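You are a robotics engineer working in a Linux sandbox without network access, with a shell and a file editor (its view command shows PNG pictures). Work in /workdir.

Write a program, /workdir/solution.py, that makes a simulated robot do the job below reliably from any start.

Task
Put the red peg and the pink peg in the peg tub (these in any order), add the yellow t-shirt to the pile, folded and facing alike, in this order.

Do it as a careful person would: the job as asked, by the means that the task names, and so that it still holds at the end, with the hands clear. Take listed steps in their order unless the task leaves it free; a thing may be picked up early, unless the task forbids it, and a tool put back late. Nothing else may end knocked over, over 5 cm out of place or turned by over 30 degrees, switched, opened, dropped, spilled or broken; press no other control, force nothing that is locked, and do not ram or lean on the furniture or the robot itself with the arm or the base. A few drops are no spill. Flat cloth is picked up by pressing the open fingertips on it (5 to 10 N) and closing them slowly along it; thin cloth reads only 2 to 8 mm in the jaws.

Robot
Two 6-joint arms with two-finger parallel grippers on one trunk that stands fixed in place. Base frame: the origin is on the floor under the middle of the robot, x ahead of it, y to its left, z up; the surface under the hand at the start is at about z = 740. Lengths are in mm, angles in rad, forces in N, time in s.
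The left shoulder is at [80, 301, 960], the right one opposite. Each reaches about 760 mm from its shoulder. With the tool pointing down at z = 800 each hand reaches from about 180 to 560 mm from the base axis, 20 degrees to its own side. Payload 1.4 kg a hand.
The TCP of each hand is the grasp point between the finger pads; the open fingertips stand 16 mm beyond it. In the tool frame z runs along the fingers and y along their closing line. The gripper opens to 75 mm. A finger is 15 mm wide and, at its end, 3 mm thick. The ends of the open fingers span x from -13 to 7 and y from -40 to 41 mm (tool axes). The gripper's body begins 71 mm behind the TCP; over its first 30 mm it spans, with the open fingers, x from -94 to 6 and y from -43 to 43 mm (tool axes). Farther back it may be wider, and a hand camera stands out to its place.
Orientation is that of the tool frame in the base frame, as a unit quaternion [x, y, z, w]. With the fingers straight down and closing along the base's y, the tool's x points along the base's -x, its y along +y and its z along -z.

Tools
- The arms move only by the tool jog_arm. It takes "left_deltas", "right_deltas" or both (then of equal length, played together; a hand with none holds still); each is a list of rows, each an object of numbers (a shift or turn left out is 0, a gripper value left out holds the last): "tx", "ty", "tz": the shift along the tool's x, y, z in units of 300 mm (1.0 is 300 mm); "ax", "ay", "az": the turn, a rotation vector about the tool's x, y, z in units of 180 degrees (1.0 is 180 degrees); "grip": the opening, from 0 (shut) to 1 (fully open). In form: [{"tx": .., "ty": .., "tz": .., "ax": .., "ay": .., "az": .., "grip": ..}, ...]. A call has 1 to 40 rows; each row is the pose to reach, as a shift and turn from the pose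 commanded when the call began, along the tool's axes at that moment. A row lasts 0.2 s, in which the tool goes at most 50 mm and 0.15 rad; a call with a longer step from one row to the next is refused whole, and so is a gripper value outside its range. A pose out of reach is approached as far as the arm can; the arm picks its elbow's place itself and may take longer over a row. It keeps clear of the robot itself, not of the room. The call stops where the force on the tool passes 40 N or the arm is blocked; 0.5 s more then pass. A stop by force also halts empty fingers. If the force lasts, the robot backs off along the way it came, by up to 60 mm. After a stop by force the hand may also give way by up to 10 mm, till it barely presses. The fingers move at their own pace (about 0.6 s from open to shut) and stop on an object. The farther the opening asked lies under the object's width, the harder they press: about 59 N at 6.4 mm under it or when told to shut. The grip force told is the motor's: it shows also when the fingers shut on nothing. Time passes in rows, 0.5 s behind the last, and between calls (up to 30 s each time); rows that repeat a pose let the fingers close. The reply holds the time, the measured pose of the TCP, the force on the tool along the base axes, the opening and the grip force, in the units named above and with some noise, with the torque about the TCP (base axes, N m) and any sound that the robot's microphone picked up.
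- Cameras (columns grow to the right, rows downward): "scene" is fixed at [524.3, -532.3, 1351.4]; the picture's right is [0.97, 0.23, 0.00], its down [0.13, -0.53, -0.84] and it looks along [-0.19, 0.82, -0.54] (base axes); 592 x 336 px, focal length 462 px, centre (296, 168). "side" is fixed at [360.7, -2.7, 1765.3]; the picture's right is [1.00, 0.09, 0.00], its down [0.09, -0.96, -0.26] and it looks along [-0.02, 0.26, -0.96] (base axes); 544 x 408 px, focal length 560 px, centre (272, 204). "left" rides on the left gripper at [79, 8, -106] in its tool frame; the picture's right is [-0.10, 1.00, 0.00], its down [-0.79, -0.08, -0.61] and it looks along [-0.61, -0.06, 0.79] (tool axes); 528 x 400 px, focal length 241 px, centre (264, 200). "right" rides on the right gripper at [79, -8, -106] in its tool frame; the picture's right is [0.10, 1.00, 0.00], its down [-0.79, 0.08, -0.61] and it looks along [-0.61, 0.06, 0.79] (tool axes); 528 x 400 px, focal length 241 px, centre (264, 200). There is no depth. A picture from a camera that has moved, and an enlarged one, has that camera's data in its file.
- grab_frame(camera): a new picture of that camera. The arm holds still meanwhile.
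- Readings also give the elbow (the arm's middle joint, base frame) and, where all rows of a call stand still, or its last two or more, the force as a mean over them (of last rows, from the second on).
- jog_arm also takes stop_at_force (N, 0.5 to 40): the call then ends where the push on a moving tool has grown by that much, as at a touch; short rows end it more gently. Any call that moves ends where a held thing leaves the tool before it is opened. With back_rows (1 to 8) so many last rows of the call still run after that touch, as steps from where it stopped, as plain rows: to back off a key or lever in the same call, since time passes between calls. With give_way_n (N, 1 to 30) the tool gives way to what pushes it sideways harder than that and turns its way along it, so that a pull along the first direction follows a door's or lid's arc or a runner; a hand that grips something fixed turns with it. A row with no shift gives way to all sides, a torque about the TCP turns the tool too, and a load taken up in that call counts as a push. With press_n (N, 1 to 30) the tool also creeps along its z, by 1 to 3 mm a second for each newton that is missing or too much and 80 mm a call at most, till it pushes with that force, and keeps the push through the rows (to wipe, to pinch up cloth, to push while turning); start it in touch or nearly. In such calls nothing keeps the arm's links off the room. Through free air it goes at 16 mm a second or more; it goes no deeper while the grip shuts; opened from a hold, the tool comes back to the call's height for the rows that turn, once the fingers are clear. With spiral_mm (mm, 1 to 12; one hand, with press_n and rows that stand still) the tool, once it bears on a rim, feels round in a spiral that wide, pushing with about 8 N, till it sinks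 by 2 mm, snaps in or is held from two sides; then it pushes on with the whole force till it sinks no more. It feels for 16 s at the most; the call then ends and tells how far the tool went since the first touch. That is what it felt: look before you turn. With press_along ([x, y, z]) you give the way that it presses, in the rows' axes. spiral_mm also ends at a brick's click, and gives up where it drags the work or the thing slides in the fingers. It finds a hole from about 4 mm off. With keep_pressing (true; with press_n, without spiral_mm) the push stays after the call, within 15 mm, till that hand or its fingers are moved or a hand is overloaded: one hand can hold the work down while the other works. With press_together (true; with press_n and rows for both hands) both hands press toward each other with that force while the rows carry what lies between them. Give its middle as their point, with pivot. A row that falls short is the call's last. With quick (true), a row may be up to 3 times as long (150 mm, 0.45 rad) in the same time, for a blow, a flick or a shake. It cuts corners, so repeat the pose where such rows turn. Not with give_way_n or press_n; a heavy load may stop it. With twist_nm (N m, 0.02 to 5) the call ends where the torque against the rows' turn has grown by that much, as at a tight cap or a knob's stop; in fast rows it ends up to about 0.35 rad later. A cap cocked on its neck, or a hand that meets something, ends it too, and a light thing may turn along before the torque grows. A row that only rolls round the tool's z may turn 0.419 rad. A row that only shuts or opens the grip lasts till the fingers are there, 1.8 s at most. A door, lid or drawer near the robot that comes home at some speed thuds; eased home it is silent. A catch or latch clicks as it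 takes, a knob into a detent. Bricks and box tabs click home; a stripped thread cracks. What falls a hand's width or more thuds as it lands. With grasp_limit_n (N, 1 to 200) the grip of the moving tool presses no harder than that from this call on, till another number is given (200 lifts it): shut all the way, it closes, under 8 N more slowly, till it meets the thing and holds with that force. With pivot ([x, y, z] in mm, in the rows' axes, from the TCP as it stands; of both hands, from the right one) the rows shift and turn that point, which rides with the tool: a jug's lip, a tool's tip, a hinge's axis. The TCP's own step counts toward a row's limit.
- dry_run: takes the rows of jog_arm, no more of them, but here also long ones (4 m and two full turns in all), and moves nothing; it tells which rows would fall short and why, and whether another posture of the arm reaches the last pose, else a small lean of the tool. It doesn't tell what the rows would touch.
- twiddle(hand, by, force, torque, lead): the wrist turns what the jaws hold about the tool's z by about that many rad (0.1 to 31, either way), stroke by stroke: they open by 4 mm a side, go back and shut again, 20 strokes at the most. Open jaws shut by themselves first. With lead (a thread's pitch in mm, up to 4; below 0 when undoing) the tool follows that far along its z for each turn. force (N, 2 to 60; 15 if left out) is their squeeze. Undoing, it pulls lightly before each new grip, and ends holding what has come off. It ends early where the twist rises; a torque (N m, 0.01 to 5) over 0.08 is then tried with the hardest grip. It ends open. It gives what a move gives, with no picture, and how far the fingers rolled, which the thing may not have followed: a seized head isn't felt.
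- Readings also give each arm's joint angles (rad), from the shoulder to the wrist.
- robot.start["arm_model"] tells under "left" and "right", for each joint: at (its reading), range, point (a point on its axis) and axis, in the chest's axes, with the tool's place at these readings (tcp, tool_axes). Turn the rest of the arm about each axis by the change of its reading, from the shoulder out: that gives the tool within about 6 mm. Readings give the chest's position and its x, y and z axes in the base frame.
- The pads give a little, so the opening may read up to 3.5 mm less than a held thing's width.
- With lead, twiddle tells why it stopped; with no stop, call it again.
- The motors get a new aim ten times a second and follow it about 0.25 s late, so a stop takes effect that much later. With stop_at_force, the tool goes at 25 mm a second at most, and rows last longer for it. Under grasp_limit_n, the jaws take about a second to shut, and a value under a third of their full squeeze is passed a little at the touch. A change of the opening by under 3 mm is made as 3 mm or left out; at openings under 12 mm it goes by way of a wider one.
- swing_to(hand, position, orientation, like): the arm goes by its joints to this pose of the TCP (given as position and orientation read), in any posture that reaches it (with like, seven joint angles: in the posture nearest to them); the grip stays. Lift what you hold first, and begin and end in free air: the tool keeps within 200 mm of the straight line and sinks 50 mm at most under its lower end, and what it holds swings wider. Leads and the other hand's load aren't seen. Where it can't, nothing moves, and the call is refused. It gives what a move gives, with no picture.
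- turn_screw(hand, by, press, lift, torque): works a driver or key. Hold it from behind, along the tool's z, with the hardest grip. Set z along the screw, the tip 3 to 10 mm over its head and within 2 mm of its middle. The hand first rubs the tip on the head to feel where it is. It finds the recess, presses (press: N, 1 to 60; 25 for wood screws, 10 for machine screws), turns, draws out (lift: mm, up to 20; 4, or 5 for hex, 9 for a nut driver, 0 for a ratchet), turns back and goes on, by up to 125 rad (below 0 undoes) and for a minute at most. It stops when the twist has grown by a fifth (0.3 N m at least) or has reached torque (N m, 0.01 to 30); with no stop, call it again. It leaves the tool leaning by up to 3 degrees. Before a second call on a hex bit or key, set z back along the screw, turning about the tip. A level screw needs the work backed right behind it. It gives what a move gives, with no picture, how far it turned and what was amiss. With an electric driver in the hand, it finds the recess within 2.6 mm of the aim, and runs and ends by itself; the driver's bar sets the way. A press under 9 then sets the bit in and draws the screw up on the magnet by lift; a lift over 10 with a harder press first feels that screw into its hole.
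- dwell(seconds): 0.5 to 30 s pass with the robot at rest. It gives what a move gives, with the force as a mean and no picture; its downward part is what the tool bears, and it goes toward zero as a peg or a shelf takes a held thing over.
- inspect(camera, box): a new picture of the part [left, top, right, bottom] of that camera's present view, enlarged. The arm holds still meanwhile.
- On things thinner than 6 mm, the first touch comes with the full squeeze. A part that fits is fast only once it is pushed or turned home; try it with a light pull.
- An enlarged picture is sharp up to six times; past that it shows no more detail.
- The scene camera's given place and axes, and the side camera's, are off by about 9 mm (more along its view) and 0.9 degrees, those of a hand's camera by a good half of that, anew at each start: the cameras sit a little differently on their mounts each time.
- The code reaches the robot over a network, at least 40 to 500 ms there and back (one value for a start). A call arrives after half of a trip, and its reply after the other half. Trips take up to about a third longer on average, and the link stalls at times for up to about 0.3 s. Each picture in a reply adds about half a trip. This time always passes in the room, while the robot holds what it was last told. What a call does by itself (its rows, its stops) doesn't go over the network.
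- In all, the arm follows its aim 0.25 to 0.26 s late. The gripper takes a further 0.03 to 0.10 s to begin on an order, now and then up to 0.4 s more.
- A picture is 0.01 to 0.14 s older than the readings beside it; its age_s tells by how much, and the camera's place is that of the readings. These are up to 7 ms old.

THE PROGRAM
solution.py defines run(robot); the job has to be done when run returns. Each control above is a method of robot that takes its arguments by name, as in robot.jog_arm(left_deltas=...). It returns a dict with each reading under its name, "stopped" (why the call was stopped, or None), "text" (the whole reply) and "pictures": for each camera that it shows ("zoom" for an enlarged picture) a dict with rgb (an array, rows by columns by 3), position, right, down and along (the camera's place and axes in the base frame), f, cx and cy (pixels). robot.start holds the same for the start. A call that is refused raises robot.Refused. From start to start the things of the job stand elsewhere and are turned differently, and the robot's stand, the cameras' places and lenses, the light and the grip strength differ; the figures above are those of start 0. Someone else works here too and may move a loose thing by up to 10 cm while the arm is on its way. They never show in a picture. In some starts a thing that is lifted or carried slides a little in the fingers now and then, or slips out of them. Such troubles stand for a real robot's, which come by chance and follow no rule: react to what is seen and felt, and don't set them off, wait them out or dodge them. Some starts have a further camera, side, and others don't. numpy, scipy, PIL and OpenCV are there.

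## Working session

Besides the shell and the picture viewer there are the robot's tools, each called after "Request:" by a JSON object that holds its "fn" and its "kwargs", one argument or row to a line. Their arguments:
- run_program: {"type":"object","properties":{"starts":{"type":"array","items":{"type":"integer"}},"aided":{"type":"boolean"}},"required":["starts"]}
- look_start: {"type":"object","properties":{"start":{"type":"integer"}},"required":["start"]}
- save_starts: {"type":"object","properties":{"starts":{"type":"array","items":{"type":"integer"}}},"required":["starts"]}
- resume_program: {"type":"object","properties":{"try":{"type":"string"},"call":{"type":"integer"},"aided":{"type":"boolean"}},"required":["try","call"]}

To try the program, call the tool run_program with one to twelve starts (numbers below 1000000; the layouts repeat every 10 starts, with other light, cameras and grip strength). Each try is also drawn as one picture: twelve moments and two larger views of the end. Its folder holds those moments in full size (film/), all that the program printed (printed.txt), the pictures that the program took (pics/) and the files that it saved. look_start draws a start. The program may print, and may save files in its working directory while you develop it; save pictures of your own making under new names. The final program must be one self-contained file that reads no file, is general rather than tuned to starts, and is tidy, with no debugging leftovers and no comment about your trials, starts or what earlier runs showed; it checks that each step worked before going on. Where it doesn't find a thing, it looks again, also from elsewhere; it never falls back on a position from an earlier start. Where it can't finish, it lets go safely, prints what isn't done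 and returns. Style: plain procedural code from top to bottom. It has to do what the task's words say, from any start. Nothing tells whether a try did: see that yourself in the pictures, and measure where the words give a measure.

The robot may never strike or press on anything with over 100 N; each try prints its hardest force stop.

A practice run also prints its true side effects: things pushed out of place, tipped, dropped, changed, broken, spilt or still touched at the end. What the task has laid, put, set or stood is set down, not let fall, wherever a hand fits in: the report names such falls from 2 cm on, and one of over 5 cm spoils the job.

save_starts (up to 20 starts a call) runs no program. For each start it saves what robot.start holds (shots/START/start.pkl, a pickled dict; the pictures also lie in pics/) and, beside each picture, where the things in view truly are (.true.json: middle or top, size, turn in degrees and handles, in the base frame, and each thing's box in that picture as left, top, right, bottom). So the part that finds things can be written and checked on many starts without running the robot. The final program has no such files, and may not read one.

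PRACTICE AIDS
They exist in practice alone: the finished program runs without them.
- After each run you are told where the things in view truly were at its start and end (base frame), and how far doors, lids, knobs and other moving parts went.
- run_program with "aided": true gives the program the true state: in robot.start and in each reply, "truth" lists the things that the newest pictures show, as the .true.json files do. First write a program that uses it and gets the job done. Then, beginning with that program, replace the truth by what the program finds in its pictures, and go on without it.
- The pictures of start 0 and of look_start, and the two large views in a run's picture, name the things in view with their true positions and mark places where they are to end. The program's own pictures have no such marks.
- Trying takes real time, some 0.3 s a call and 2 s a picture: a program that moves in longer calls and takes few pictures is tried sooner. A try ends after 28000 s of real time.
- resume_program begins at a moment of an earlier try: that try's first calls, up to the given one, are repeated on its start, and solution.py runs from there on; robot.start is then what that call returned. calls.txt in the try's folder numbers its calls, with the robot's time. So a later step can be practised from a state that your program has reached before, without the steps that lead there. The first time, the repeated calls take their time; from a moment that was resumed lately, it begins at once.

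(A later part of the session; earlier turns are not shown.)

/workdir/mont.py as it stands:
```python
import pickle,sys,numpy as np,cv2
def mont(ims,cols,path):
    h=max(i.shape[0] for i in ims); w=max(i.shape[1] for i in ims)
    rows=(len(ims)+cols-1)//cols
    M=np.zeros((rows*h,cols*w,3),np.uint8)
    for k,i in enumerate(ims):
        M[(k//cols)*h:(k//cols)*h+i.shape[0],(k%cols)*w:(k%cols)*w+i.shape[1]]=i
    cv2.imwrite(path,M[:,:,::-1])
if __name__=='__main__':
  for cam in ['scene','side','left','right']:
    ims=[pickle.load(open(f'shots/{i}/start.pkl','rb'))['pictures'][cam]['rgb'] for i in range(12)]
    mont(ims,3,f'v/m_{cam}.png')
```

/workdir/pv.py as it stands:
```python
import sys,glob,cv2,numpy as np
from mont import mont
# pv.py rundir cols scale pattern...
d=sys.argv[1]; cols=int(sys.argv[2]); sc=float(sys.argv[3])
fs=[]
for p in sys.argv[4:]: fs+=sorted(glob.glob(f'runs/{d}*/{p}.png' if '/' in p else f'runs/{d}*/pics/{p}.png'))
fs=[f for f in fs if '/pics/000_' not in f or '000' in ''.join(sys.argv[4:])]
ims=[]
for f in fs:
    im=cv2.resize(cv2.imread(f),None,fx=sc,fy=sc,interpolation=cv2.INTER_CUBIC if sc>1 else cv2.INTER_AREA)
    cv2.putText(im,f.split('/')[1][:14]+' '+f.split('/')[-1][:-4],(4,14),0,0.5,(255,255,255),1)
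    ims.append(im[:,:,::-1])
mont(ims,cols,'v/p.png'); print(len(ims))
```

Request:
{"fn": "resume_program", "kwargs": {
  "try": "003_start0",
  "call": 6,
  "aided": true
}}

```text
start 0: the program ran to its end; ended at 27 s after 13 calls; force stops 0; side effects: none; picture: runs/004_start0/film.png
truly, at the start (base frame, mm): red peg middle [286.0, 262.0, 748.0], turned -32.0 degrees; peg tub middle [622.0, 402.0, 757.0], turned -75.0 degrees; pink peg middle [454.0, 266.0, 748.0], turned -16.0 degrees; yellow t-shirt middle [491.0, 50.0, 742.0], its own corners (two of the hem, then the upper outer ends) [[259.0, -117.0, 742.0], [260.0, 216.0, 742.0], [606.0, 302.0, 743.0], [606.0, -203.0, 743.0]], the middle of its top edge [694.0, 50.0, 742.0], 100% lying open; folded blue t-shirt middle [376.0, 452.0, 771.0], turned -88.0 degrees; folded white t-shirt middle [374.0, 456.0, 750.0], turned -91.0 degrees; side panel middle [285.0, -345.0, 768.0], turned -90.0 degrees; side panel middle [337.0, -345.0, 768.0], turned -90.0 degrees; green roof middle [425.0, -341.0, 750.0], turned -90.0 degrees
truly, at the end (base frame, mm): red peg middle [286.0, 262.0, 748.0], turned -32.0 degrees; peg tub middle [622.0, 402.0, 757.0], turned -75.0 degrees; pink peg middle [454.0, 266.0, 748.0], turned -16.0 degrees; yellow t-shirt middle [466.0, 57.0, 744.0], its own corners (two of the hem, then the upper outer ends) [[233.0, -92.0, 742.0], [241.0, 145.0, 757.0], [545.0, 295.0, 742.0], [579.0, -186.0, 742.0]], the middle of its top edge [670.0, 66.0, 742.0], 92% lying open; folded blue t-shirt middle [376.0, 452.0, 771.0], turned -88.0 degrees; folded white t-shirt middle [374.0, 456.0, 750.0], turned -91.0 degrees; green roof middle [425.0, -341.0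, 750.0], turned -90.0 degrees
start t 14.5 None | l [309.4, 168.8, 757.1] F[-2.5, 0.6, 10.9] w3.9 ff59.4 | r [323.6, -52.1, 934.5] F[-6.8, -5.5, -2.4] w75.0 ff0.1
real 5.98837685585022
lift t 16.0 None | l [293.8, 156.4, 805.0] F[0.6, 1.3, -4.4] w3.9 ff58.8 | r [323.7, -52.0, 934.5] F[-7.6, -5.2, -1.3] w75.0 ff0.1
real 14.735879898071289
   shirt [[233.0, -92.0, 742.0], [269.0, 191.0, 793.0], [564.0, 300.0, 742.0], [579.0, -186.0, 743.0]] [671.0, 65.0, 742.0] 814.0 0.95
real 19.527684450149536
over t 17.9 None | l [299.2, 121.9, 824.9] F[-5.3, 4.7, 0.3] w3.9 ff59.6 | r [323.9, -52.0, 934.5] F[-7.6, -6.0, -1.2] w75.0 ff0.1
real 28.569319009780884
   shirt [[233.0, -92.0, 742.0], [280.0, 153.0, 810.0], [545.0, 295.0, 743.0], [579.0, -186.0, 743.0]] [670.0, 66.0, 742.0] 832.0 0.9
real 32.76663398742676
open t 19.8 None | l [298.9, 121.7, 825.0] F[-3.3, 2.3, 0.6] w29.9 ff0.1 | r [324.0, -52.0, 934.6] F[-7.0, -4.9, -1.5] w75.0 ff0.0
real 40.59357786178589
up t 20.7 None | l [299.0, 121.6, 825.0] F[-2.4, 3.4, -0.4] w29.9 ff0.1 | r [324.1, -52.0, 934.6] F[-6.9, -5.4, -1.2] w75.0 ff0.0
real 41.343849658966064
   shirt [[233.0, -92.0, 742.0], [241.0, 145.0, 757.0], [545.0, 295.0, 742.0], [579.0, -186.0, 742.0]] [670.0, 66.0, 742.0] 767.0 0.92
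real 43.90884828567505
real 47.54118371009827
```

```bash
cd /workdir; ls runs; python3 pv.py 004 3 1 '*'
```

```text
002_start7
003_start0
004_start0
7
```

View /workdir/v/p.png

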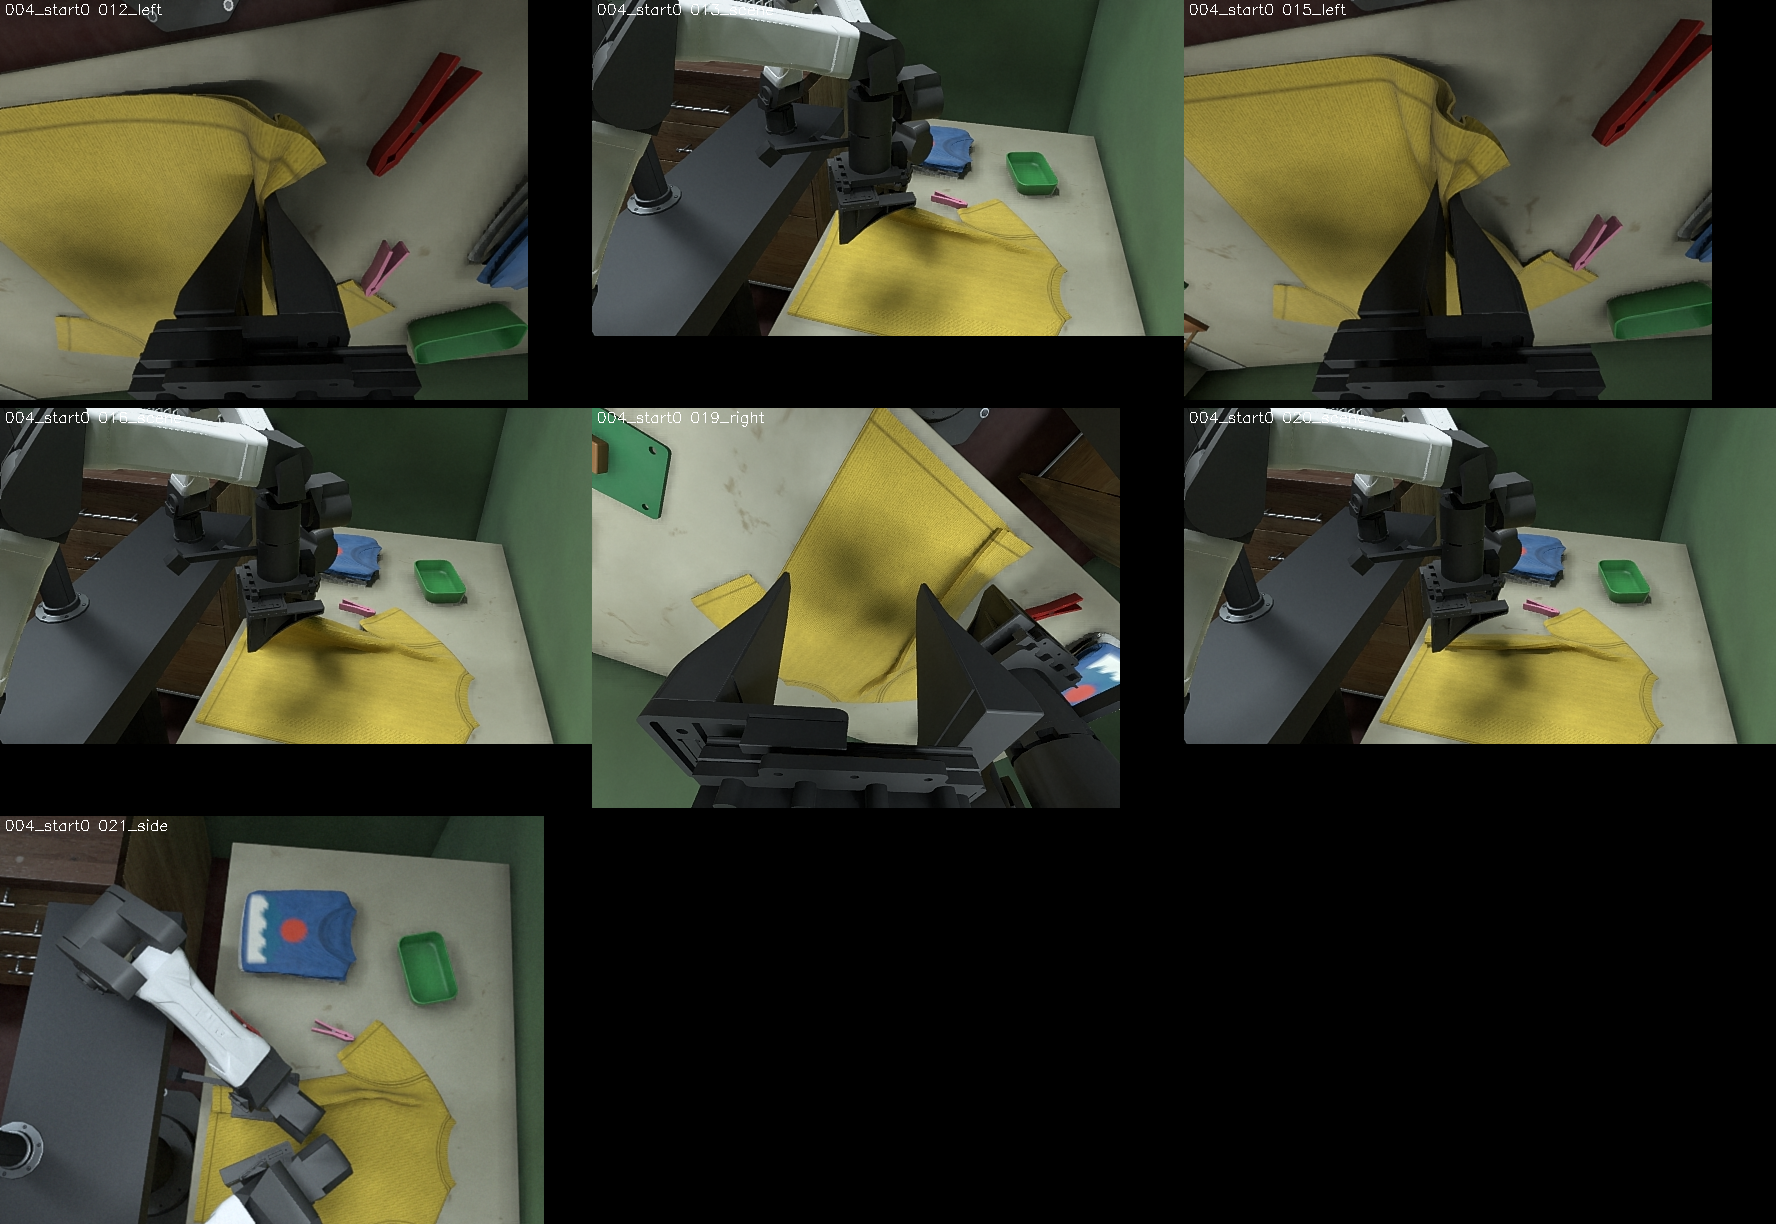

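```bash
cd /workdir; cat > rect.py <<'E'
import pickle,sys,numpy as np,cv2,json
def proj(c,P):
    d=P-np.array(c['position']); z=d@np.array(c['along'])
    z=np.where(z>1,z,np.nan)
    return c['cx']+c['f']*(d@np.array(c['right']))/z, c['cy']+c['f']*(d@np.array(c['down']))/z
def rect(c,z=742,x=(100,850),y=(-400,750),res=1.0,grid=True):
    X,Y=np.meshgrid(np.arange(x[1],x[0],-res),np.arange(y[1],y[0],-res),indexing='ij')
    u,v=proj(c,np.dstack([X,Y,np.full_like(X,z)]))
    im=cv2.remap(c['rgb'],np.nan_to_num(u-0.5,nan=-9).astype('f4'),np.nan_to_num(v-0.5,nan=-9).astype('f4'),cv2.INTER_CUBIC)
    if grid:
        o=im.copy()
        for g in range(-1000,1000,100):
            r=int((x[1]-g)/res); cv2.line(o,(0,r),(9999,r),(255,255,255),1); cv2.putText(im,str(g),(0,r),0,.4,(255,255,255))
            r=int((y[1]-g)/res); cv2.line(o,(r,0),(r,9999),(255,255,255),1); cv2.putText(im,str(g),(r,10),0,.4,(255,255,255))
        im=cv2.addWeighted(im,.7,o,.3,0)
    return im
def load(f):
    c=json.load(open(f[:-4]+'.json')); c['rgb']=cv2.imread(f)[:,:,::-1].copy(); return c
if __name__=='__main__':
    from mont import mont
    mont([rect(pickle.load(open(f'shots/{i}/start.pkl','rb'))['pictures']['side'],res=1.25) for i in (7,8,10,1)],2,'v/p.png')
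E
python3 rect.py
```

```text
(no output)
```

View /workdir/v/p.png

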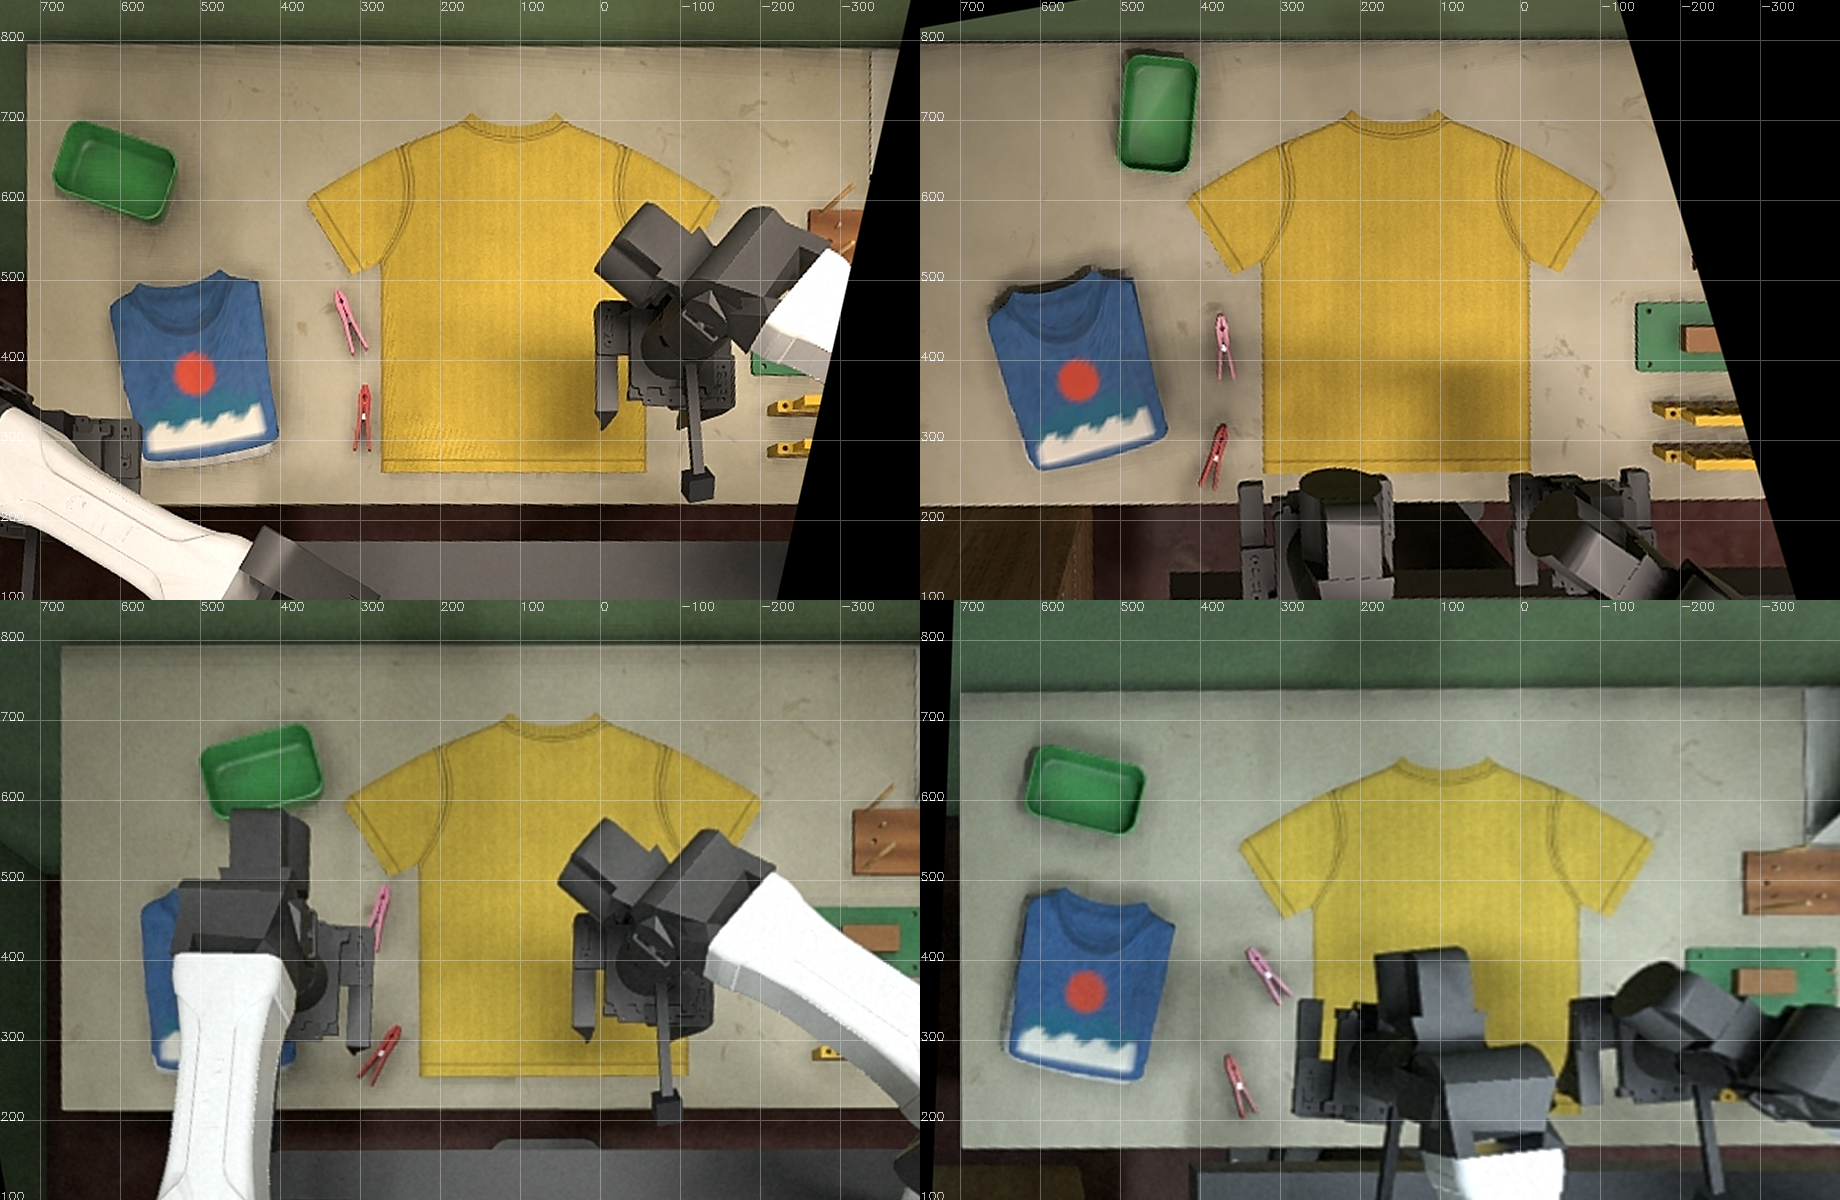

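```bash
cd /workdir; cat > lib.py <<'E'
import time, pickle
import numpy as np, cv2
from scipy.spatial.transform import Rotation as Rot
R0=np.diag([-1.,1,-1]); TIP=np.array([3.,0,16])
S={'t0':time.time()}; HANDS=('left','right')
BASE={'left':np.array([60.,300]),'right':np.array([60.,-300])}
def rot(axis,a):
    return Rot.from_rotvec(np.array(axis,float)*a).as_matrix()
def tool(yaw,tilt=0,tdir=None):
    tdir=yaw if tdir is None else tdir
    yaw,tilt,tdir=np.radians([yaw,tilt,tdir])
    return rot([np.sin(tdir),-np.cos(tdir),0],tilt)@rot([0,0,1],yaw)@R0
def radial(h,p):
    d=np.array(p[:2])-BASE[h]; return np.degrees(np.arctan2(d[1],d[0]))
def pose(h):
    r=S['r']; R=Rot.from_quat(r[h+'_orientation']).as_matrix(); return np.array(r[h+'_position'])+R@TIP,R
def note(r,tag=''):
    if 'left_position' in r: S['r']=r
    if tag:
        print(f"{tag} t={r['time']} real={time.time()-S['t0']:.0f}",r['stopped'] or '',*[f"| {h[0]} {np.round(pose(h)[0]).astype(int)} F{np.round(r[h+'_force']).astype(int)} w{r[h+'_grip_width']}" for h in HANDS])
        for l in r['text'].split('\n'):
            if l and not l.startswith(('time','left_','right_','chest','left joints','right joints','truth')): print('    >',l[:400])
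    return r
def row(p0,Ra,p,R,g=None):
    d=Ra.T@((p-R@TIP)-(p0-Ra@TIP))/300; a=Rot.from_matrix(Ra.T@R).as_rotvec()/np.pi
    o=dict(zip(('tx','ty','tz','ax','ay','az'),map(float,np.r_[d,a])))
    if g is not None: o['grip']=float(np.clip(g/75,0,1))
    return o
C={}
def init(robot):
    note(robot.start if 'left_position' in robot.start else robot.dwell(seconds=0.5),'start')
    for h in HANDS: C[h]=pose(h)
def paths(W,step,turn):
    hs=list(W); path={h:[] for h in hs}; prev={h:C[h] for h in hs}
    for k in range(len(W[hs[0]])):
        n=1; T={}
        for h in hs:
            p,R,g=W[h][k]; p=prev[h][0] if p is None else np.array(p,float); R=prev[h][1] if R is None else R
            rv=Rot.from_matrix(R@prev[h][1].T).as_rotvec(); T[h]=(p,R,g,rv)
            n=max(n,int(np.ceil(np.linalg.norm(p-prev[h][0])/step)),int(np.ceil(np.linalg.norm(rv)/turn)))
        for h in hs:
            p,R,g,rv=T[h]
            for i in range(1,n+1):
                path[h].append((prev[h][0]+(p-prev[h][0])*i/n,Rot.from_rotvec(rv*i/n).as_matrix()@prev[h][1],g))
            prev[h]=(p,R)
    return path
def go(robot,tag='',step=44,turn=0.14,**kw):
    hs=[h for h in HANDS if h in kw]; path=paths({h:kw.pop(h) for h in hs},step,turn)
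    N=len(path[hs[0]])
    for a in range(0,N,40):
        r=robot.jog_arm(**{h+'_deltas':[row(*C[h],*w) for w in path[h][a:a+40]] for h in hs},**kw)
        note(r,tag)
        for h in hs:
            C[h]=path[h][a:a+40][-1][:2]
            p,R=pose(h)
            if tag: print('      err',h,np.round(p-C[h][0]),np.round(np.degrees(Rot.from_matrix(R@C[h][1].T).as_rotvec()),1))
            if r['stopped'] or np.linalg.norm(p-C[h][0])>45: C[h]=(p,R)
        if r['stopped']: break
    return r
def dry(robot,tag,**kw):
    path=paths(kw,150,0.5)
    r=robot.dry_run(**{h+'_deltas':[row(*C[h],*w) for w in path[h]] for h in path})
    print('dry',tag,len(list(path.values())[0]),r['text'])
def snap(robot,*cams):
    for c in cams: r=robot.grab_frame(camera=c)
    for t in r.get('truth',[]):
        if 'yellow' in t['name']: print('   shirt',{k:v for k,v in t.items() if k not in('name','corners','box')}); S['shirt']=t
    return r
def shirt0(robot):
    for t in robot.start['truth']:
        if 'yellow' in t['name']:
            c=np.array(t['own_corners']); return (c[0,:2]+c[1,:2])/2
E
cat > e3.py <<'E'
def side(robot,s,o,half=90):
    hs,hh=('left','right') if s>0 else ('right','left')
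    P=lambda u,v,z: np.array([o[0]+u,o[1]+s*v,z])
    us,vs,uh,vh=322,228,16,152
    ys=s*15; yh=s*45
    Rs0=tool(ys,25); Rh0=tool(yh,25)
    go(robot,'hover',**{hs:[(P(us,vs,830),Rs0,45),(P(us,vs,765),Rs0,45)],hh:[(P(uh,vh,830),Rh0,45),(P(uh,vh,765),Rh0,45)]})
    go(robot,'down',step=12,**{hs:[(P(us,vs,725),Rs0,45)],hh:[(P(uh,vh,725),Rh0,45)]})
    snap(robot,hs,hh)
    go(robot,'shut',**{h:[(None,None,22),(None,None,0)] for h in HANDS})
    snap(robot,hs,hh)
    W={hs:[],hh:[]}
    for f in np.linspace(0,1,11)[1:]:
        a=f*np.pi
        W[hs].append((P(us,half+(vs-half)*np.cos(a),750+.8*(vs-half)*np.sin(a)),tool(ys-s*45*f,25+17*f),0))
        W[hh].append((P(uh,half+(vh-half)*np.cos(a),750+.8*(vh-half)*np.sin(a)),tool(yh-s*20*f,25),0))
    dry(robot,'fold',**W)
    go(robot,'fold1',step=25,**{h:W[h][:5] for h in W}); snap(robot,'scene','side')
    go(robot,'fold2',step=25,**{h:W[h][5:] for h in W}); snap(robot,hs,hh)
    go(robot,'open',**{h:[(None,None,40),(C[h][0]+[0,-s*10,30],None,40),(C[h][0]+[-20,0,100],None,40)] for h in HANDS})
    go(robot,'away',**{h:[((260,q*300,930),tool(0),75)] for h,q in zip(HANDS,(1,-1))})
    snap(robot,'scene','side')
def run(robot):
    init(robot); o=shirt0(robot)
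    side(robot,-1,o)
E
cat lib.py e3.py > solution.py
```

```text
(no output)
```

Request:
{"fn": "run_program", "kwargs": {
  "starts": [10],
  "aided": true
}}

```text
start 10: the program ran to its end; ended at 17 s after 18 calls; force stops 0; side effects: none; picture: runs/005_start10/film.png
truly, at the start (base frame, mm): red peg middle [286.0, 262.0, 748.0], turned -32.0 degrees; peg tub middle [622.0, 402.0, 757.0], turned -75.0 degrees; pink peg middle [454.0, 266.0, 748.0], turned -16.0 degrees; yellow t-shirt middle [491.0, 50.0, 742.0], its own corners (two of the hem, then the upper outer ends) [[259.0, -117.0, 742.0], [260.0, 216.0, 742.0], [606.0, 302.0, 743.0], [606.0, -203.0, 743.0]], the middle of its top edge [694.0, 50.0, 742.0], 100% lying open; folded blue t-shirt middle [376.0, 452.0, 771.0], turned -88.0 degrees; folded white t-shirt middle [374.0, 456.0, 750.0], turned -91.0 degrees; side panel middle [285.0, -345.0, 768.0], turned -90.0 degrees; side panel middle [337.0, -345.0, 768.0], turned -90.0 degrees; green roof middle [425.0, -341.0, 750.0], turned -90.0 degrees
truly, at the end (base frame, mm): red peg middle [286.0, 262.0, 748.0], turned -32.0 degrees; peg tub middle [622.0, 402.0, 757.0], turned -75.0 degrees; pink peg middle [454.0, 266.0, 748.0], turned -16.0 degrees; yellow t-shirt middle [474.0, 73.0, 745.0], its own corners (two of the hem, then the upper outer ends) [[254.0, 32.0, 754.0], [243.0, 197.0, 742.0], [591.0, 285.0, 742.0], [609.0, 72.0, 763.0]], the middle of its top edge [673.0, 30.0, 742.0], 74% lying open; side panel middle [285.0, -345.0, 768.0], turned -90.0 degrees; side panel middle [337.0, -345.0, 768.0], turned -90.0 degrees; green roof middle [425.0, -341.0, 750.0], turned -90.0 degrees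; folded blue t-shirt middle [376.0, 452.0, 771.0], turned -88.0 degrees; folded white t-shirt middle [374.0, 456.0, 750.0], turned -91.0 degrees; long bench middle [295.0, -500.0, 749.0], turned -90.0 degrees; floor board middle [548.0, -445.0, 779.0], turned -90.0 degrees; long bench middle [295.0, -615.0, 749.0], turned -90.0 degrees
7.0, 'own_corners': [[279.0, -109.0, 741.0], [244.0, 194.0, 742.0], [587.0, 290.0, 743.0], [612.0, -190.0, 746.0]], 'lies_open': 1.0, 'neck': [681.0, 40.0, 742.0]}
dry fold 10 left hand would fall short: row 8, 9, 10 (row 8: the arm would meet the robot's body; short by 10.0 mm and 0.017 rad; no clear posture reaches the last pose from here; it does with the tool turned by [-0.07, 0.244, -0.07] rad about the base axes)
right hand would fall short: row 9 (row 9: the arm would meet the other arm; short by 6.0 mm and 0.017 rad; no clear posture reaches the last pose from here; it does with the tool turned by [0.209, -0.087, 0.122] rad about the base axes)
fold1 t=10.1 real=93  | l [273 -43 793] F[ 4 -8 -2] w2.2 | r [582 -40 867] F[-13  -7  -2] w2.5
      err left [-3. -3. -7.] [ 0.9  0.5 -1.4]
      err right [1. 0. 7.] [ 1.3 -0.9 -1.2]
   shirt {'centre': [474.0, 51.0, 758.0], 'top_z': 878.0, 'own_corners': [[266.0, -42.0, 788.0], [243.0, 197.0, 742.0], [591.0, 285.0, 742.0], [608.0, -56.0, 868.0]], 'lies_open': 0.82, 'neck': [673.0, 30.0, 742.0]}
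fold2 t=12.2 real=111  | l [272   4 780] F[ 4 -8 -1] w2.2 | r [576  61 818] F[-16 -11  -1] w2.5
    > left hand out of reach, approached as far as the arm can: row 6 (row 6: the arm would meet the robot's body; short by 8.0 mm and 0.017 rad)
      err left [ -4. -17.  30.] [ 1.6  1.3 -6.7]
      err right [ -5. -36.  68.] [ -2.6   4.2 -10.9]
   shirt {'centre': [474.0, 71.0, 751.0], 'top_z': 831.0, 'own_corners': [[265.0, 5.0, 777.0], [243.0, 197.0, 742.0], [591.0, 285.0, 742.0], [607.0, 49.0, 822.0]], 'lies_open': 0.74, 'neck': [673.0, 30.0, 742.0]}
open t=13.7 real=129  | l [278   2 804] F[ 2 -4 -1] w40.1 | r [592  76 853] F[-14 -11   1] w39.6
    > left hand out of reach, approached as far as the arm can: row 2 (row 2: the arm would meet the other arm; short by 9.0 mm and 0.0 rad)
    > right hand out of reach, approached as far as the arm can: row 2 (row 2: the arm would meet the other arm; short by 14.0 mm and 0.0 rad)
      err left [ 23. -19. -46.] [-1.  -0.5 -5.8]
      err right [ 35.  15. -65.] [ 2.8 -4.2  0.8]
away t=16.7 real=137  | l [258 306 933] F[-5 -2 -4] w75.1 | r [ 276 -301  937] F[8 1 2] w74.5
      err left [-2.  6.  3.] [ 1.6 -0.7  2.1]
      err right [16. -1.  7.] [-2.3  1.4  0.1]
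   shirt {'centre': [474.0, 73.0, 745.0], 'top_z': 769.0, 'own_corners': [[254.0, 32.0, 754.0], [243.0, 197.0, 742.0], [591.0, 285.0, 742.0], [609.0, 72.0, 763.0]], 'lies_open': 0.74, 'neck': [673.0, 30.0, 742.0]}
```

```bash
cd /workdir; python3 pv.py 005 4 0.8 '*'
```

```text
10
```

View /workdir/v/p.png

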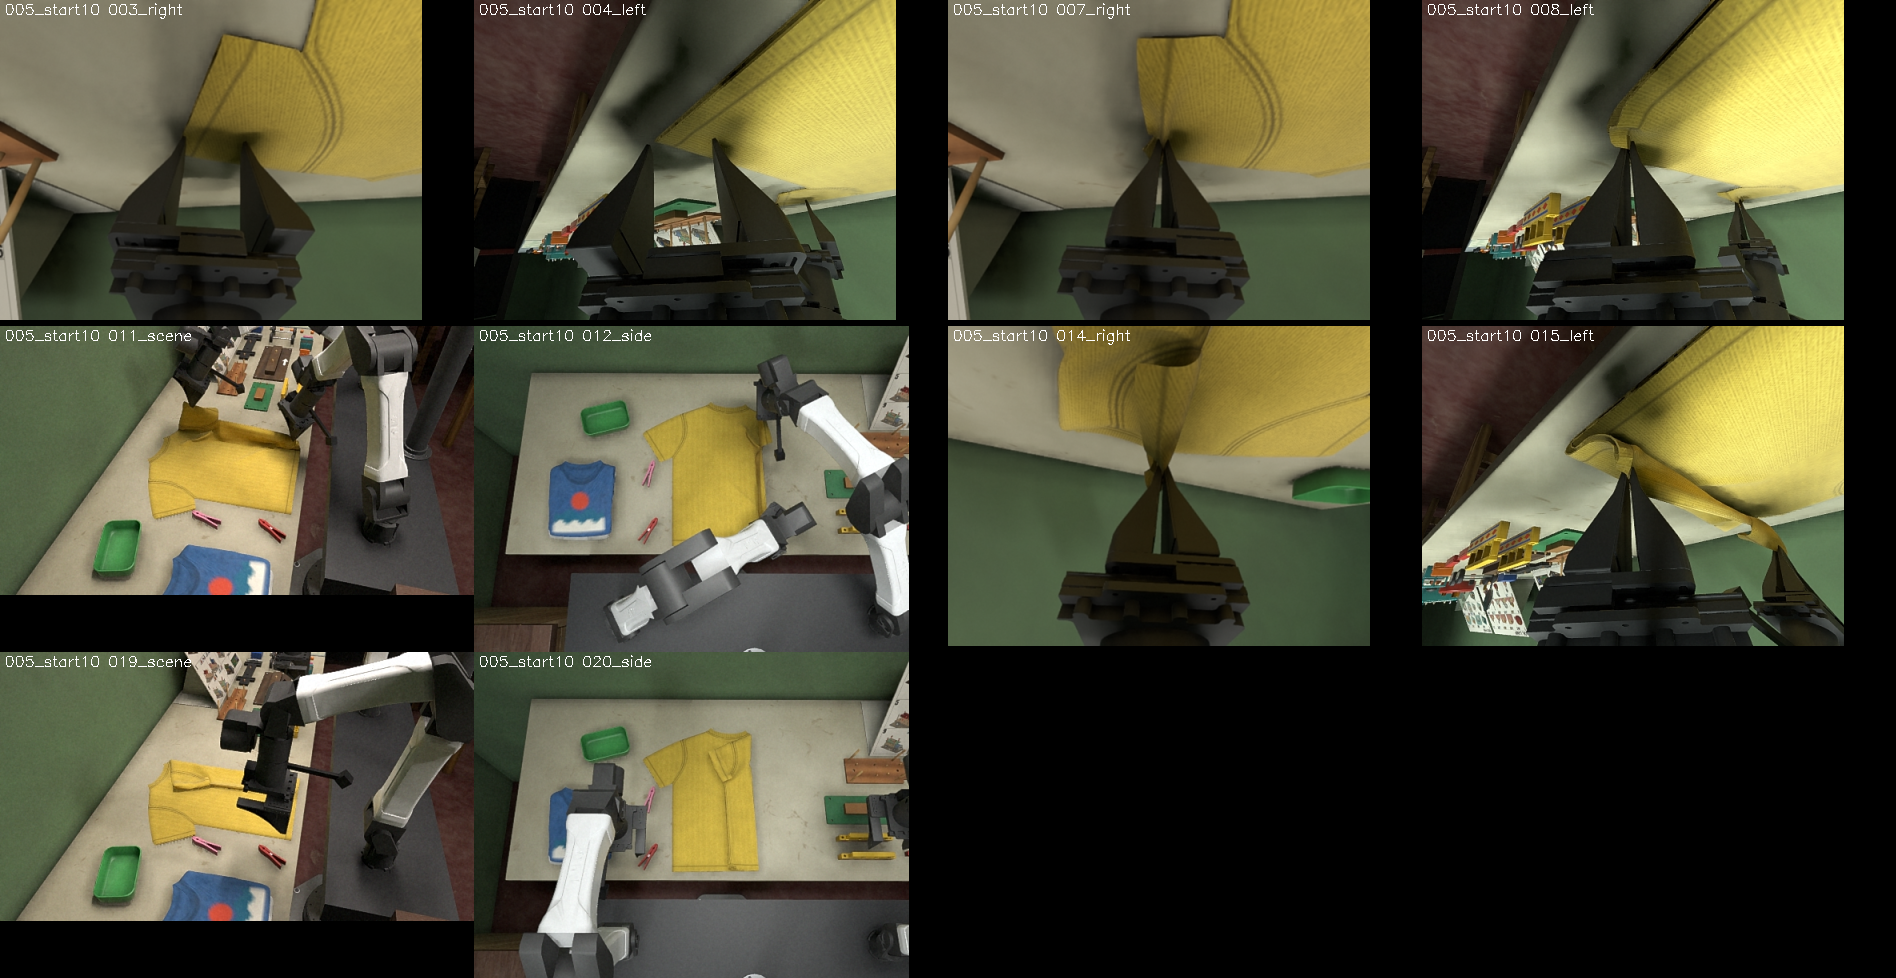

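```bash
cd /workdir; head -16 runs/005*/printed.txt | cut -c1-300; cat > rv.py <<'E'
import sys,glob,cv2
from rect import *
from mont import mont
d=sys.argv[1]; cols=int(sys.argv[2]); res=float(sys.argv[3])
fs=[]
for p in sys.argv[4:]: fs+=sorted(glob.glob(f'runs/{d}*/pics/{p}.png'))
ims=[]
for f in fs:
    im=rect(load(f),res=res,x=(150,800),y=(-300,700))
    cv2.putText(im,f.split('/')[1][:14]+' '+f.split('/')[-1][:-4],(30,28),0,0.5,(255,0,255),1); ims.append(im)
mont(ims,cols,'v/p.png')
E
python3 rv.py 005 2 1.2 '020_side' '019_scene'
```

```text
start t=0.0 real=0  | l [255 302 964] F[0 0 0] w75.1 | r [266   2 937] F[ 0  0 -1] w75.1
hover t=3.0 real=4  | l [272 -99 773] F[0 1 3] w45.0 | r [ 577 -173  777] F[1 0 2] w45.0
      err left [-4.  3.  8.] [0.2 1.2 0.5]
      err right [-4.  6. 12.] [1.  0.9 0. ]
down t=4.4 real=16  | l [ 278 -110  744] F[ 0 -1  6] w45.0 | r [ 586 -171  746] F[1 2 5] w45.0
      err left [ 2. -7. 19.] [-1.8 -0.2  0.5]
      err right [ 5.  7. 21.] [ 1.3 -1.   0.2]
   shirt {'centre': [492.0, 49.0, 742.0], 'top_z': 747.0, 'own_corners': [[263.0, -120.0, 742.0], [259.0, 213.0, 742.0], [605.0, 302.0, 743.0], [609.0, -202.0, 743.0]], 'lies_open': 1.0, 'neck': [694.0, 50.0, 742.0]}
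shut t=6.9 real=57  | l [ 281 -112  744] F[-1  2  6] w2.2 | r [ 589 -172  746] F[-2  1  6] w2.5
      err left [ 6. -9. 19.] [-2.  -1.2  0.5]
      err right [ 8.  7. 21.] [ 1.3 -1.6  0.3]
   shirt {'centre': [480.0, 35.0, 742.0], 'top_z': 757.0, 'own_corners': [[279.0, -109.0, 741.0], [244.0, 194.0, 742.0], [587.0, 290.0, 743.0], [612.0, -190.0, 746.0]], 'lies_open': 1.0, 'neck': [681.0, 40.0, 742.0]}
dry fold 10 left hand would fall short: row 8, 9, 10 (row 8: the arm would meet the robot's body; short by 10.0 mm and 0.017 rad; no clear posture reaches the last pose from here; it does with the tool turned by [-0.07, 0.244, -0.07] rad about the base axes)
right hand would fall short: row 9 (row 9: the arm would meet the other arm; short by 6.0 mm and 0.017 rad; no clear posture reaches the last pose from here; it does with the tool turned by [0.209, -0.087, 0.122] rad about the base axes)
fold1 t=10.1 real=93  | l [273 -43 793] F[ 4 -8 -2] w2.2 | r [582 -40 867] F[-13  -7  -2] w2.5
      err left [-3. -3. -7.] [ 0.9  0.5 -1.4]
```

View /workdir/v/p.png

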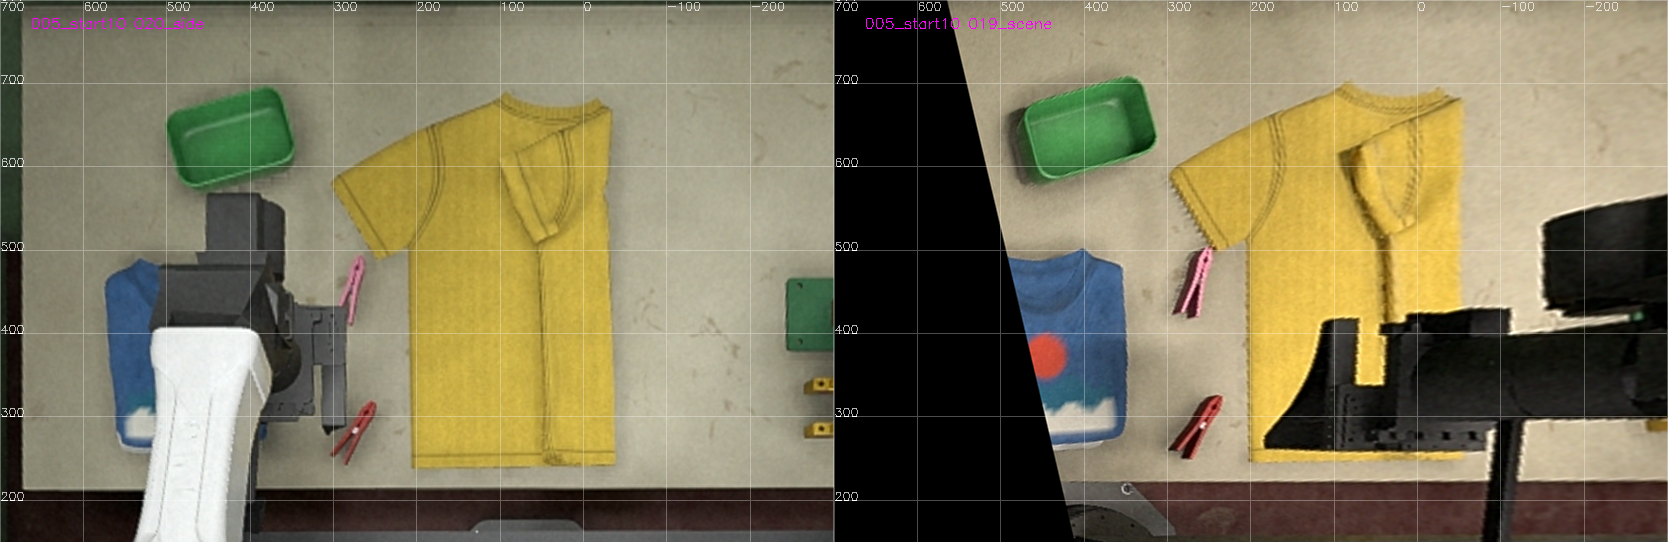

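```bash
cd /workdir; cat > e4.py <<'E'
import re
def chk(robot,**kw):
    path=paths(kw,400,1.5)
    r=robot.dry_run(**{h+'_deltas':[row(*C[h],*w) for w in path[h]] for h in path})
    if 'k' not in S: S['k']=1; print(r)
    t=r['text']
    if 'fall short' not in t: return 'ok'
    m=re.findall(r'(left|right) hand would fall short: row [\d, ]+\(row (\d+): ([^;]*);',t)
    return '/'.join(a[0]+b+('B' if 'body' in c else 'A' if 'other arm' in c else 'R') for a,b,c in m) or t[:50]
def run(robot):
    init(robot)
    go(robot,'away',**{h:[((300,q*280,900),tool(-q*20,20),45)] for h,q in zip(HANDS,(1,-1))})
    half=92
    for s,x0,yc in [(-1,259,50),(-1,209,50),(-1,209,100),(-1,259,90),(1,259,50),(1,209,100),(1,209,50)]:
        print('side',s,x0,yc)
        hs,hh=('left','right') if s>0 else ('right','left')
        P=lambda u,v,z: np.array([x0+u,yc+s*v,z])
        us,vs,uh,vh=315,222,16,152
        for yaw in (45,60,75,90):
            out=[]
            for tilt in (15,28,40):
                W={hs:[],hh:[]}
                for f in (0,.5,1,1.01):
                    a=min(f,1)*np.pi; z=745 if f<=1 else 800
                    p=P(us,half+(vs-half)*np.cos(a),z+.8*(vs-half)*np.sin(a))
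                    d=np.linalg.norm(p[:2]-BASE[hs])
                    W[hs].append((p,tool(radial(hs,p),np.clip((d-480)/4.6,10,45)),0))
                    W[hh].append((P(uh,half+(vh-half)*np.cos(a),z+.8*(vh-half)*np.sin(a)),tool(s*yaw,tilt),0))
                out.append(chk(robot,**W))
            print('  yaw',yaw,out)
    for x0,yc in [(259,50),(209,50),(230,0),(209,100)]:
      for v in (60,80):
        print('half',x0,yc,v)
        for yaw in (60,75,90):
            out=[]
            for tilt in (15,28,40):
                W={h:[(np.array([x0+dx,yc+q*v,z]),tool(-q*yaw,tilt),0) for dx,z in((12,760),(12,745),(0,900),(150,900),(320,760))] for h,q in zip(HANDS,(1,-1))}
                out.append(chk(robot,**W))
            print('  yaw',yaw,out)
E
cat lib.py e4.py > solution.py
```

```text
(no output)
```

Request:
{"fn": "run_program", "kwargs": {
  "starts": [10]
}}

```text
start 10: the program ran to its end; ended at 16 s after 157 calls; force stops 0; side effects: none; picture: runs/006_start10/film.png
truly, at the start (base frame, mm): red peg middle [286.0, 262.0, 748.0], turned -32.0 degrees; peg tub middle [622.0, 402.0, 757.0], turned -75.0 degrees; pink peg middle [454.0, 266.0, 748.0], turned -16.0 degrees; yellow t-shirt middle [491.0, 50.0, 742.0], its own corners (two of the hem, then the upper outer ends) [[259.0, -117.0, 742.0], [260.0, 216.0, 742.0], [606.0, 302.0, 743.0], [606.0, -203.0, 743.0]], the middle of its top edge [694.0, 50.0, 742.0], 100% lying open; folded blue t-shirt middle [376.0, 452.0, 771.0], turned -88.0 degrees; folded white t-shirt middle [374.0, 456.0, 750.0], turned -91.0 degrees; side panel middle [285.0, -345.0, 768.0], turned -90.0 degrees; side panel middle [337.0, -345.0, 768.0], turned -90.0 degrees; green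 roof middle [425.0, -341.0, 750.0], turned -90.0 degrees
truly, at the end (base frame, mm): red peg middle [286.0, 262.0, 748.0], turned -32.0 degrees; peg tub middle [622.0, 402.0, 757.0], turned -75.0 degrees; pink peg middle [454.0, 266.0, 748.0], turned -16.0 degrees; yellow t-shirt middle [491.0, 50.0, 742.0], its own corners (two of the hem, then the upper outer ends) [[259.0, -117.0, 742.0], [260.0, 216.0, 742.0], [606.0, 302.0, 743.0], [606.0, -203.0, 743.0]], the middle of its top edge [694.0, 50.0, 742.0], 100% lying open; side panel middle [285.0, -345.0, 768.0], turned -90.0 degrees; side panel middle [337.0, -345.0, 768.0], turned -90.0 degrees; green roof middle [425.0, -341.0, 750.0], turned -90.0 degrees; folded blue t-shirt middle [376.0, 452.0, 771.0], turned -88.0 degrees; folded white t-shirt middle [374.0, 456.0, 750.0], turned -91.0 degrees; floor board middle [548.0, -445.0, 779.0], turned -90.0 degrees
f the arm reaches the last pose)', 'left hand would fall short': 'row 5 (row 5: the arm would meet the other arm; short by 40.0 mm and 0.0 rad; another posture of the arm reaches the last pose)', 'right hand would fall short': 'row 3, 4 (row 3: the arm would meet the other arm; short by 83.0 mm and 0.14 rad; another posture of the arm reaches the last pose)', 'pictures': {}}
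  yaw 45 ['l5A/r3A', 'r3R', 'l2B/r3R']
  yaw 60 ['l5A/r3A', 'r3R', 'r3R']
  yaw 75 ['l5A/r3A', 'r3R', 'r3R']
  yaw 90 ['l5A/r3A', 'r3R', 'r3R']
side -1 209 50
  yaw 45 ['l2B/r3R', 'l2B/r3R', 'l2B/r3R']
  yaw 60 ['l2B/r3R', 'l2B/r3R', 'l2B/r3R']
  yaw 75 ['l5A/r3R', 'r3R', 'r3R']
  yaw 90 ['l5A/r3R', 'r3R', 'r3R']
side -1 209 100
  yaw 45 ['l1B/r2R', 'l1B/r2R', 'l1B/r2R']
  yaw 60 ['l1B/r2R', 'l1B/r2R', 'l1B/r2R']
  yaw 75 ['r2R', 'r2R', 'l4B/r2R']
  yaw 90 ['r2R', 'r2R', 'r2R']
side -1 259 90
  yaw 45 ['r2R', 'r2R', 'l1B/r2R']
  yaw 60 ['r2R', 'r2R', 'r2R']
  yaw 75 ['r2R', 'r2R', 'r2R']
  yaw 90 ['r2R', 'r2R', 'r2R']
side 1 259 50
  yaw 45 ['l2A/r3A', 'l3A/r5A', 'l3R/r2B']
  yaw 60 ['l2A/r3A', 'l3A/r5A', 'l3R']
  yaw 75 ['l2A/r3A', 'l3R/r5A', 'l3R']
  yaw 90 ['l3A/r3A', 'l3A', 'l3R']
side 1 209 100
  yaw 45 ['l3A/r2B', 'l3A/r2B', 'r2B']
  yaw 60 ['l3A/r2B', 'l5A/r2B', 'r2B']
  yaw 75 ['l3A/r2R', 'l5A/r5A', 'ok']
  yaw 90 ['l3A/r2R', 'l5A/r5A', 'ok']
side 1 209 50
  yaw 45 ['l3A/r2B', 'l4A/r2B', 'r2B']
  yaw 60 ['l3A/r2B', 'l4A/r2B', 'r2B']
  yaw 75 ['l3A/r5A', 'l5A/r5A', 'ok']
  yaw 90 ['l3A/r5A', 'l5A/r5A', 'ok']
half 259 50 60
  yaw 60 ['l1A/r1A', 'ok', 'ok']
  yaw 75 ['l1A/r1A', 'r5R', 'ok']
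  yaw 90 ['l1A/r1A', 'r5R', 'ok']
half 259 50 80
  yaw 60 ['r5R', 'ok', 'ok']
  yaw 75 ['r5R', 'ok', 'ok']
  yaw 90 ['l5R/r5R', 'r5R', 'ok']
half 209 50 60
  yaw 60 ['l1A/r1A', 'l1B/r1B', 'l1B/r1B']
  yaw 75 ['l1A/r1A', 'l3B/r3B', 'l1B/r1B']
  yaw 90 ['l1A/r1A', 'ok', 'ok']
half 209 50 80
  yaw 60 ['l2A/r1B', 'l1B/r1B', 'l1B/r1B']
  yaw 75 ['l1A/r3A', 'l3B/r3B', 'l1B/r1B']
  yaw 90 ['l1A/r3A', 'ok', 'ok']
half 230 0 60
  yaw 60 ['l1A/r1A', 'l3B/r3B', 'l1B/r1B']
  yaw 75 ['l1A/r1A', 'ok', 'ok']
  yaw 90 ['l1A/r1A', 'ok', 'ok']
half 230 0 80
  yaw 60 ['l1A/r3A', 'ok', 'l1B/r1B']
  yaw 75 ['l1A/r3A', 'ok', 'ok']
  yaw 90 ['ok', 'ok', 'ok']
half 209 100 60
  yaw 60 ['l1A/r1A', 'l1B/r1B', 'l1B/r1B']
  yaw 75 ['l1A/r1A', 'l3B/r3B', 'l1B/r1B']
  yaw 90 ['l1A/r1A', 'ok', 'ok']
half 209 100 80
  yaw 60 ['l1B/r1B', 'l1B/r1B', 'l1B/r1B']
  yaw 75 ['r5R', 'l3B/r3B', 'l1B/r1B']
  yaw 90 ['r5R', 'ok', 'ok']
```

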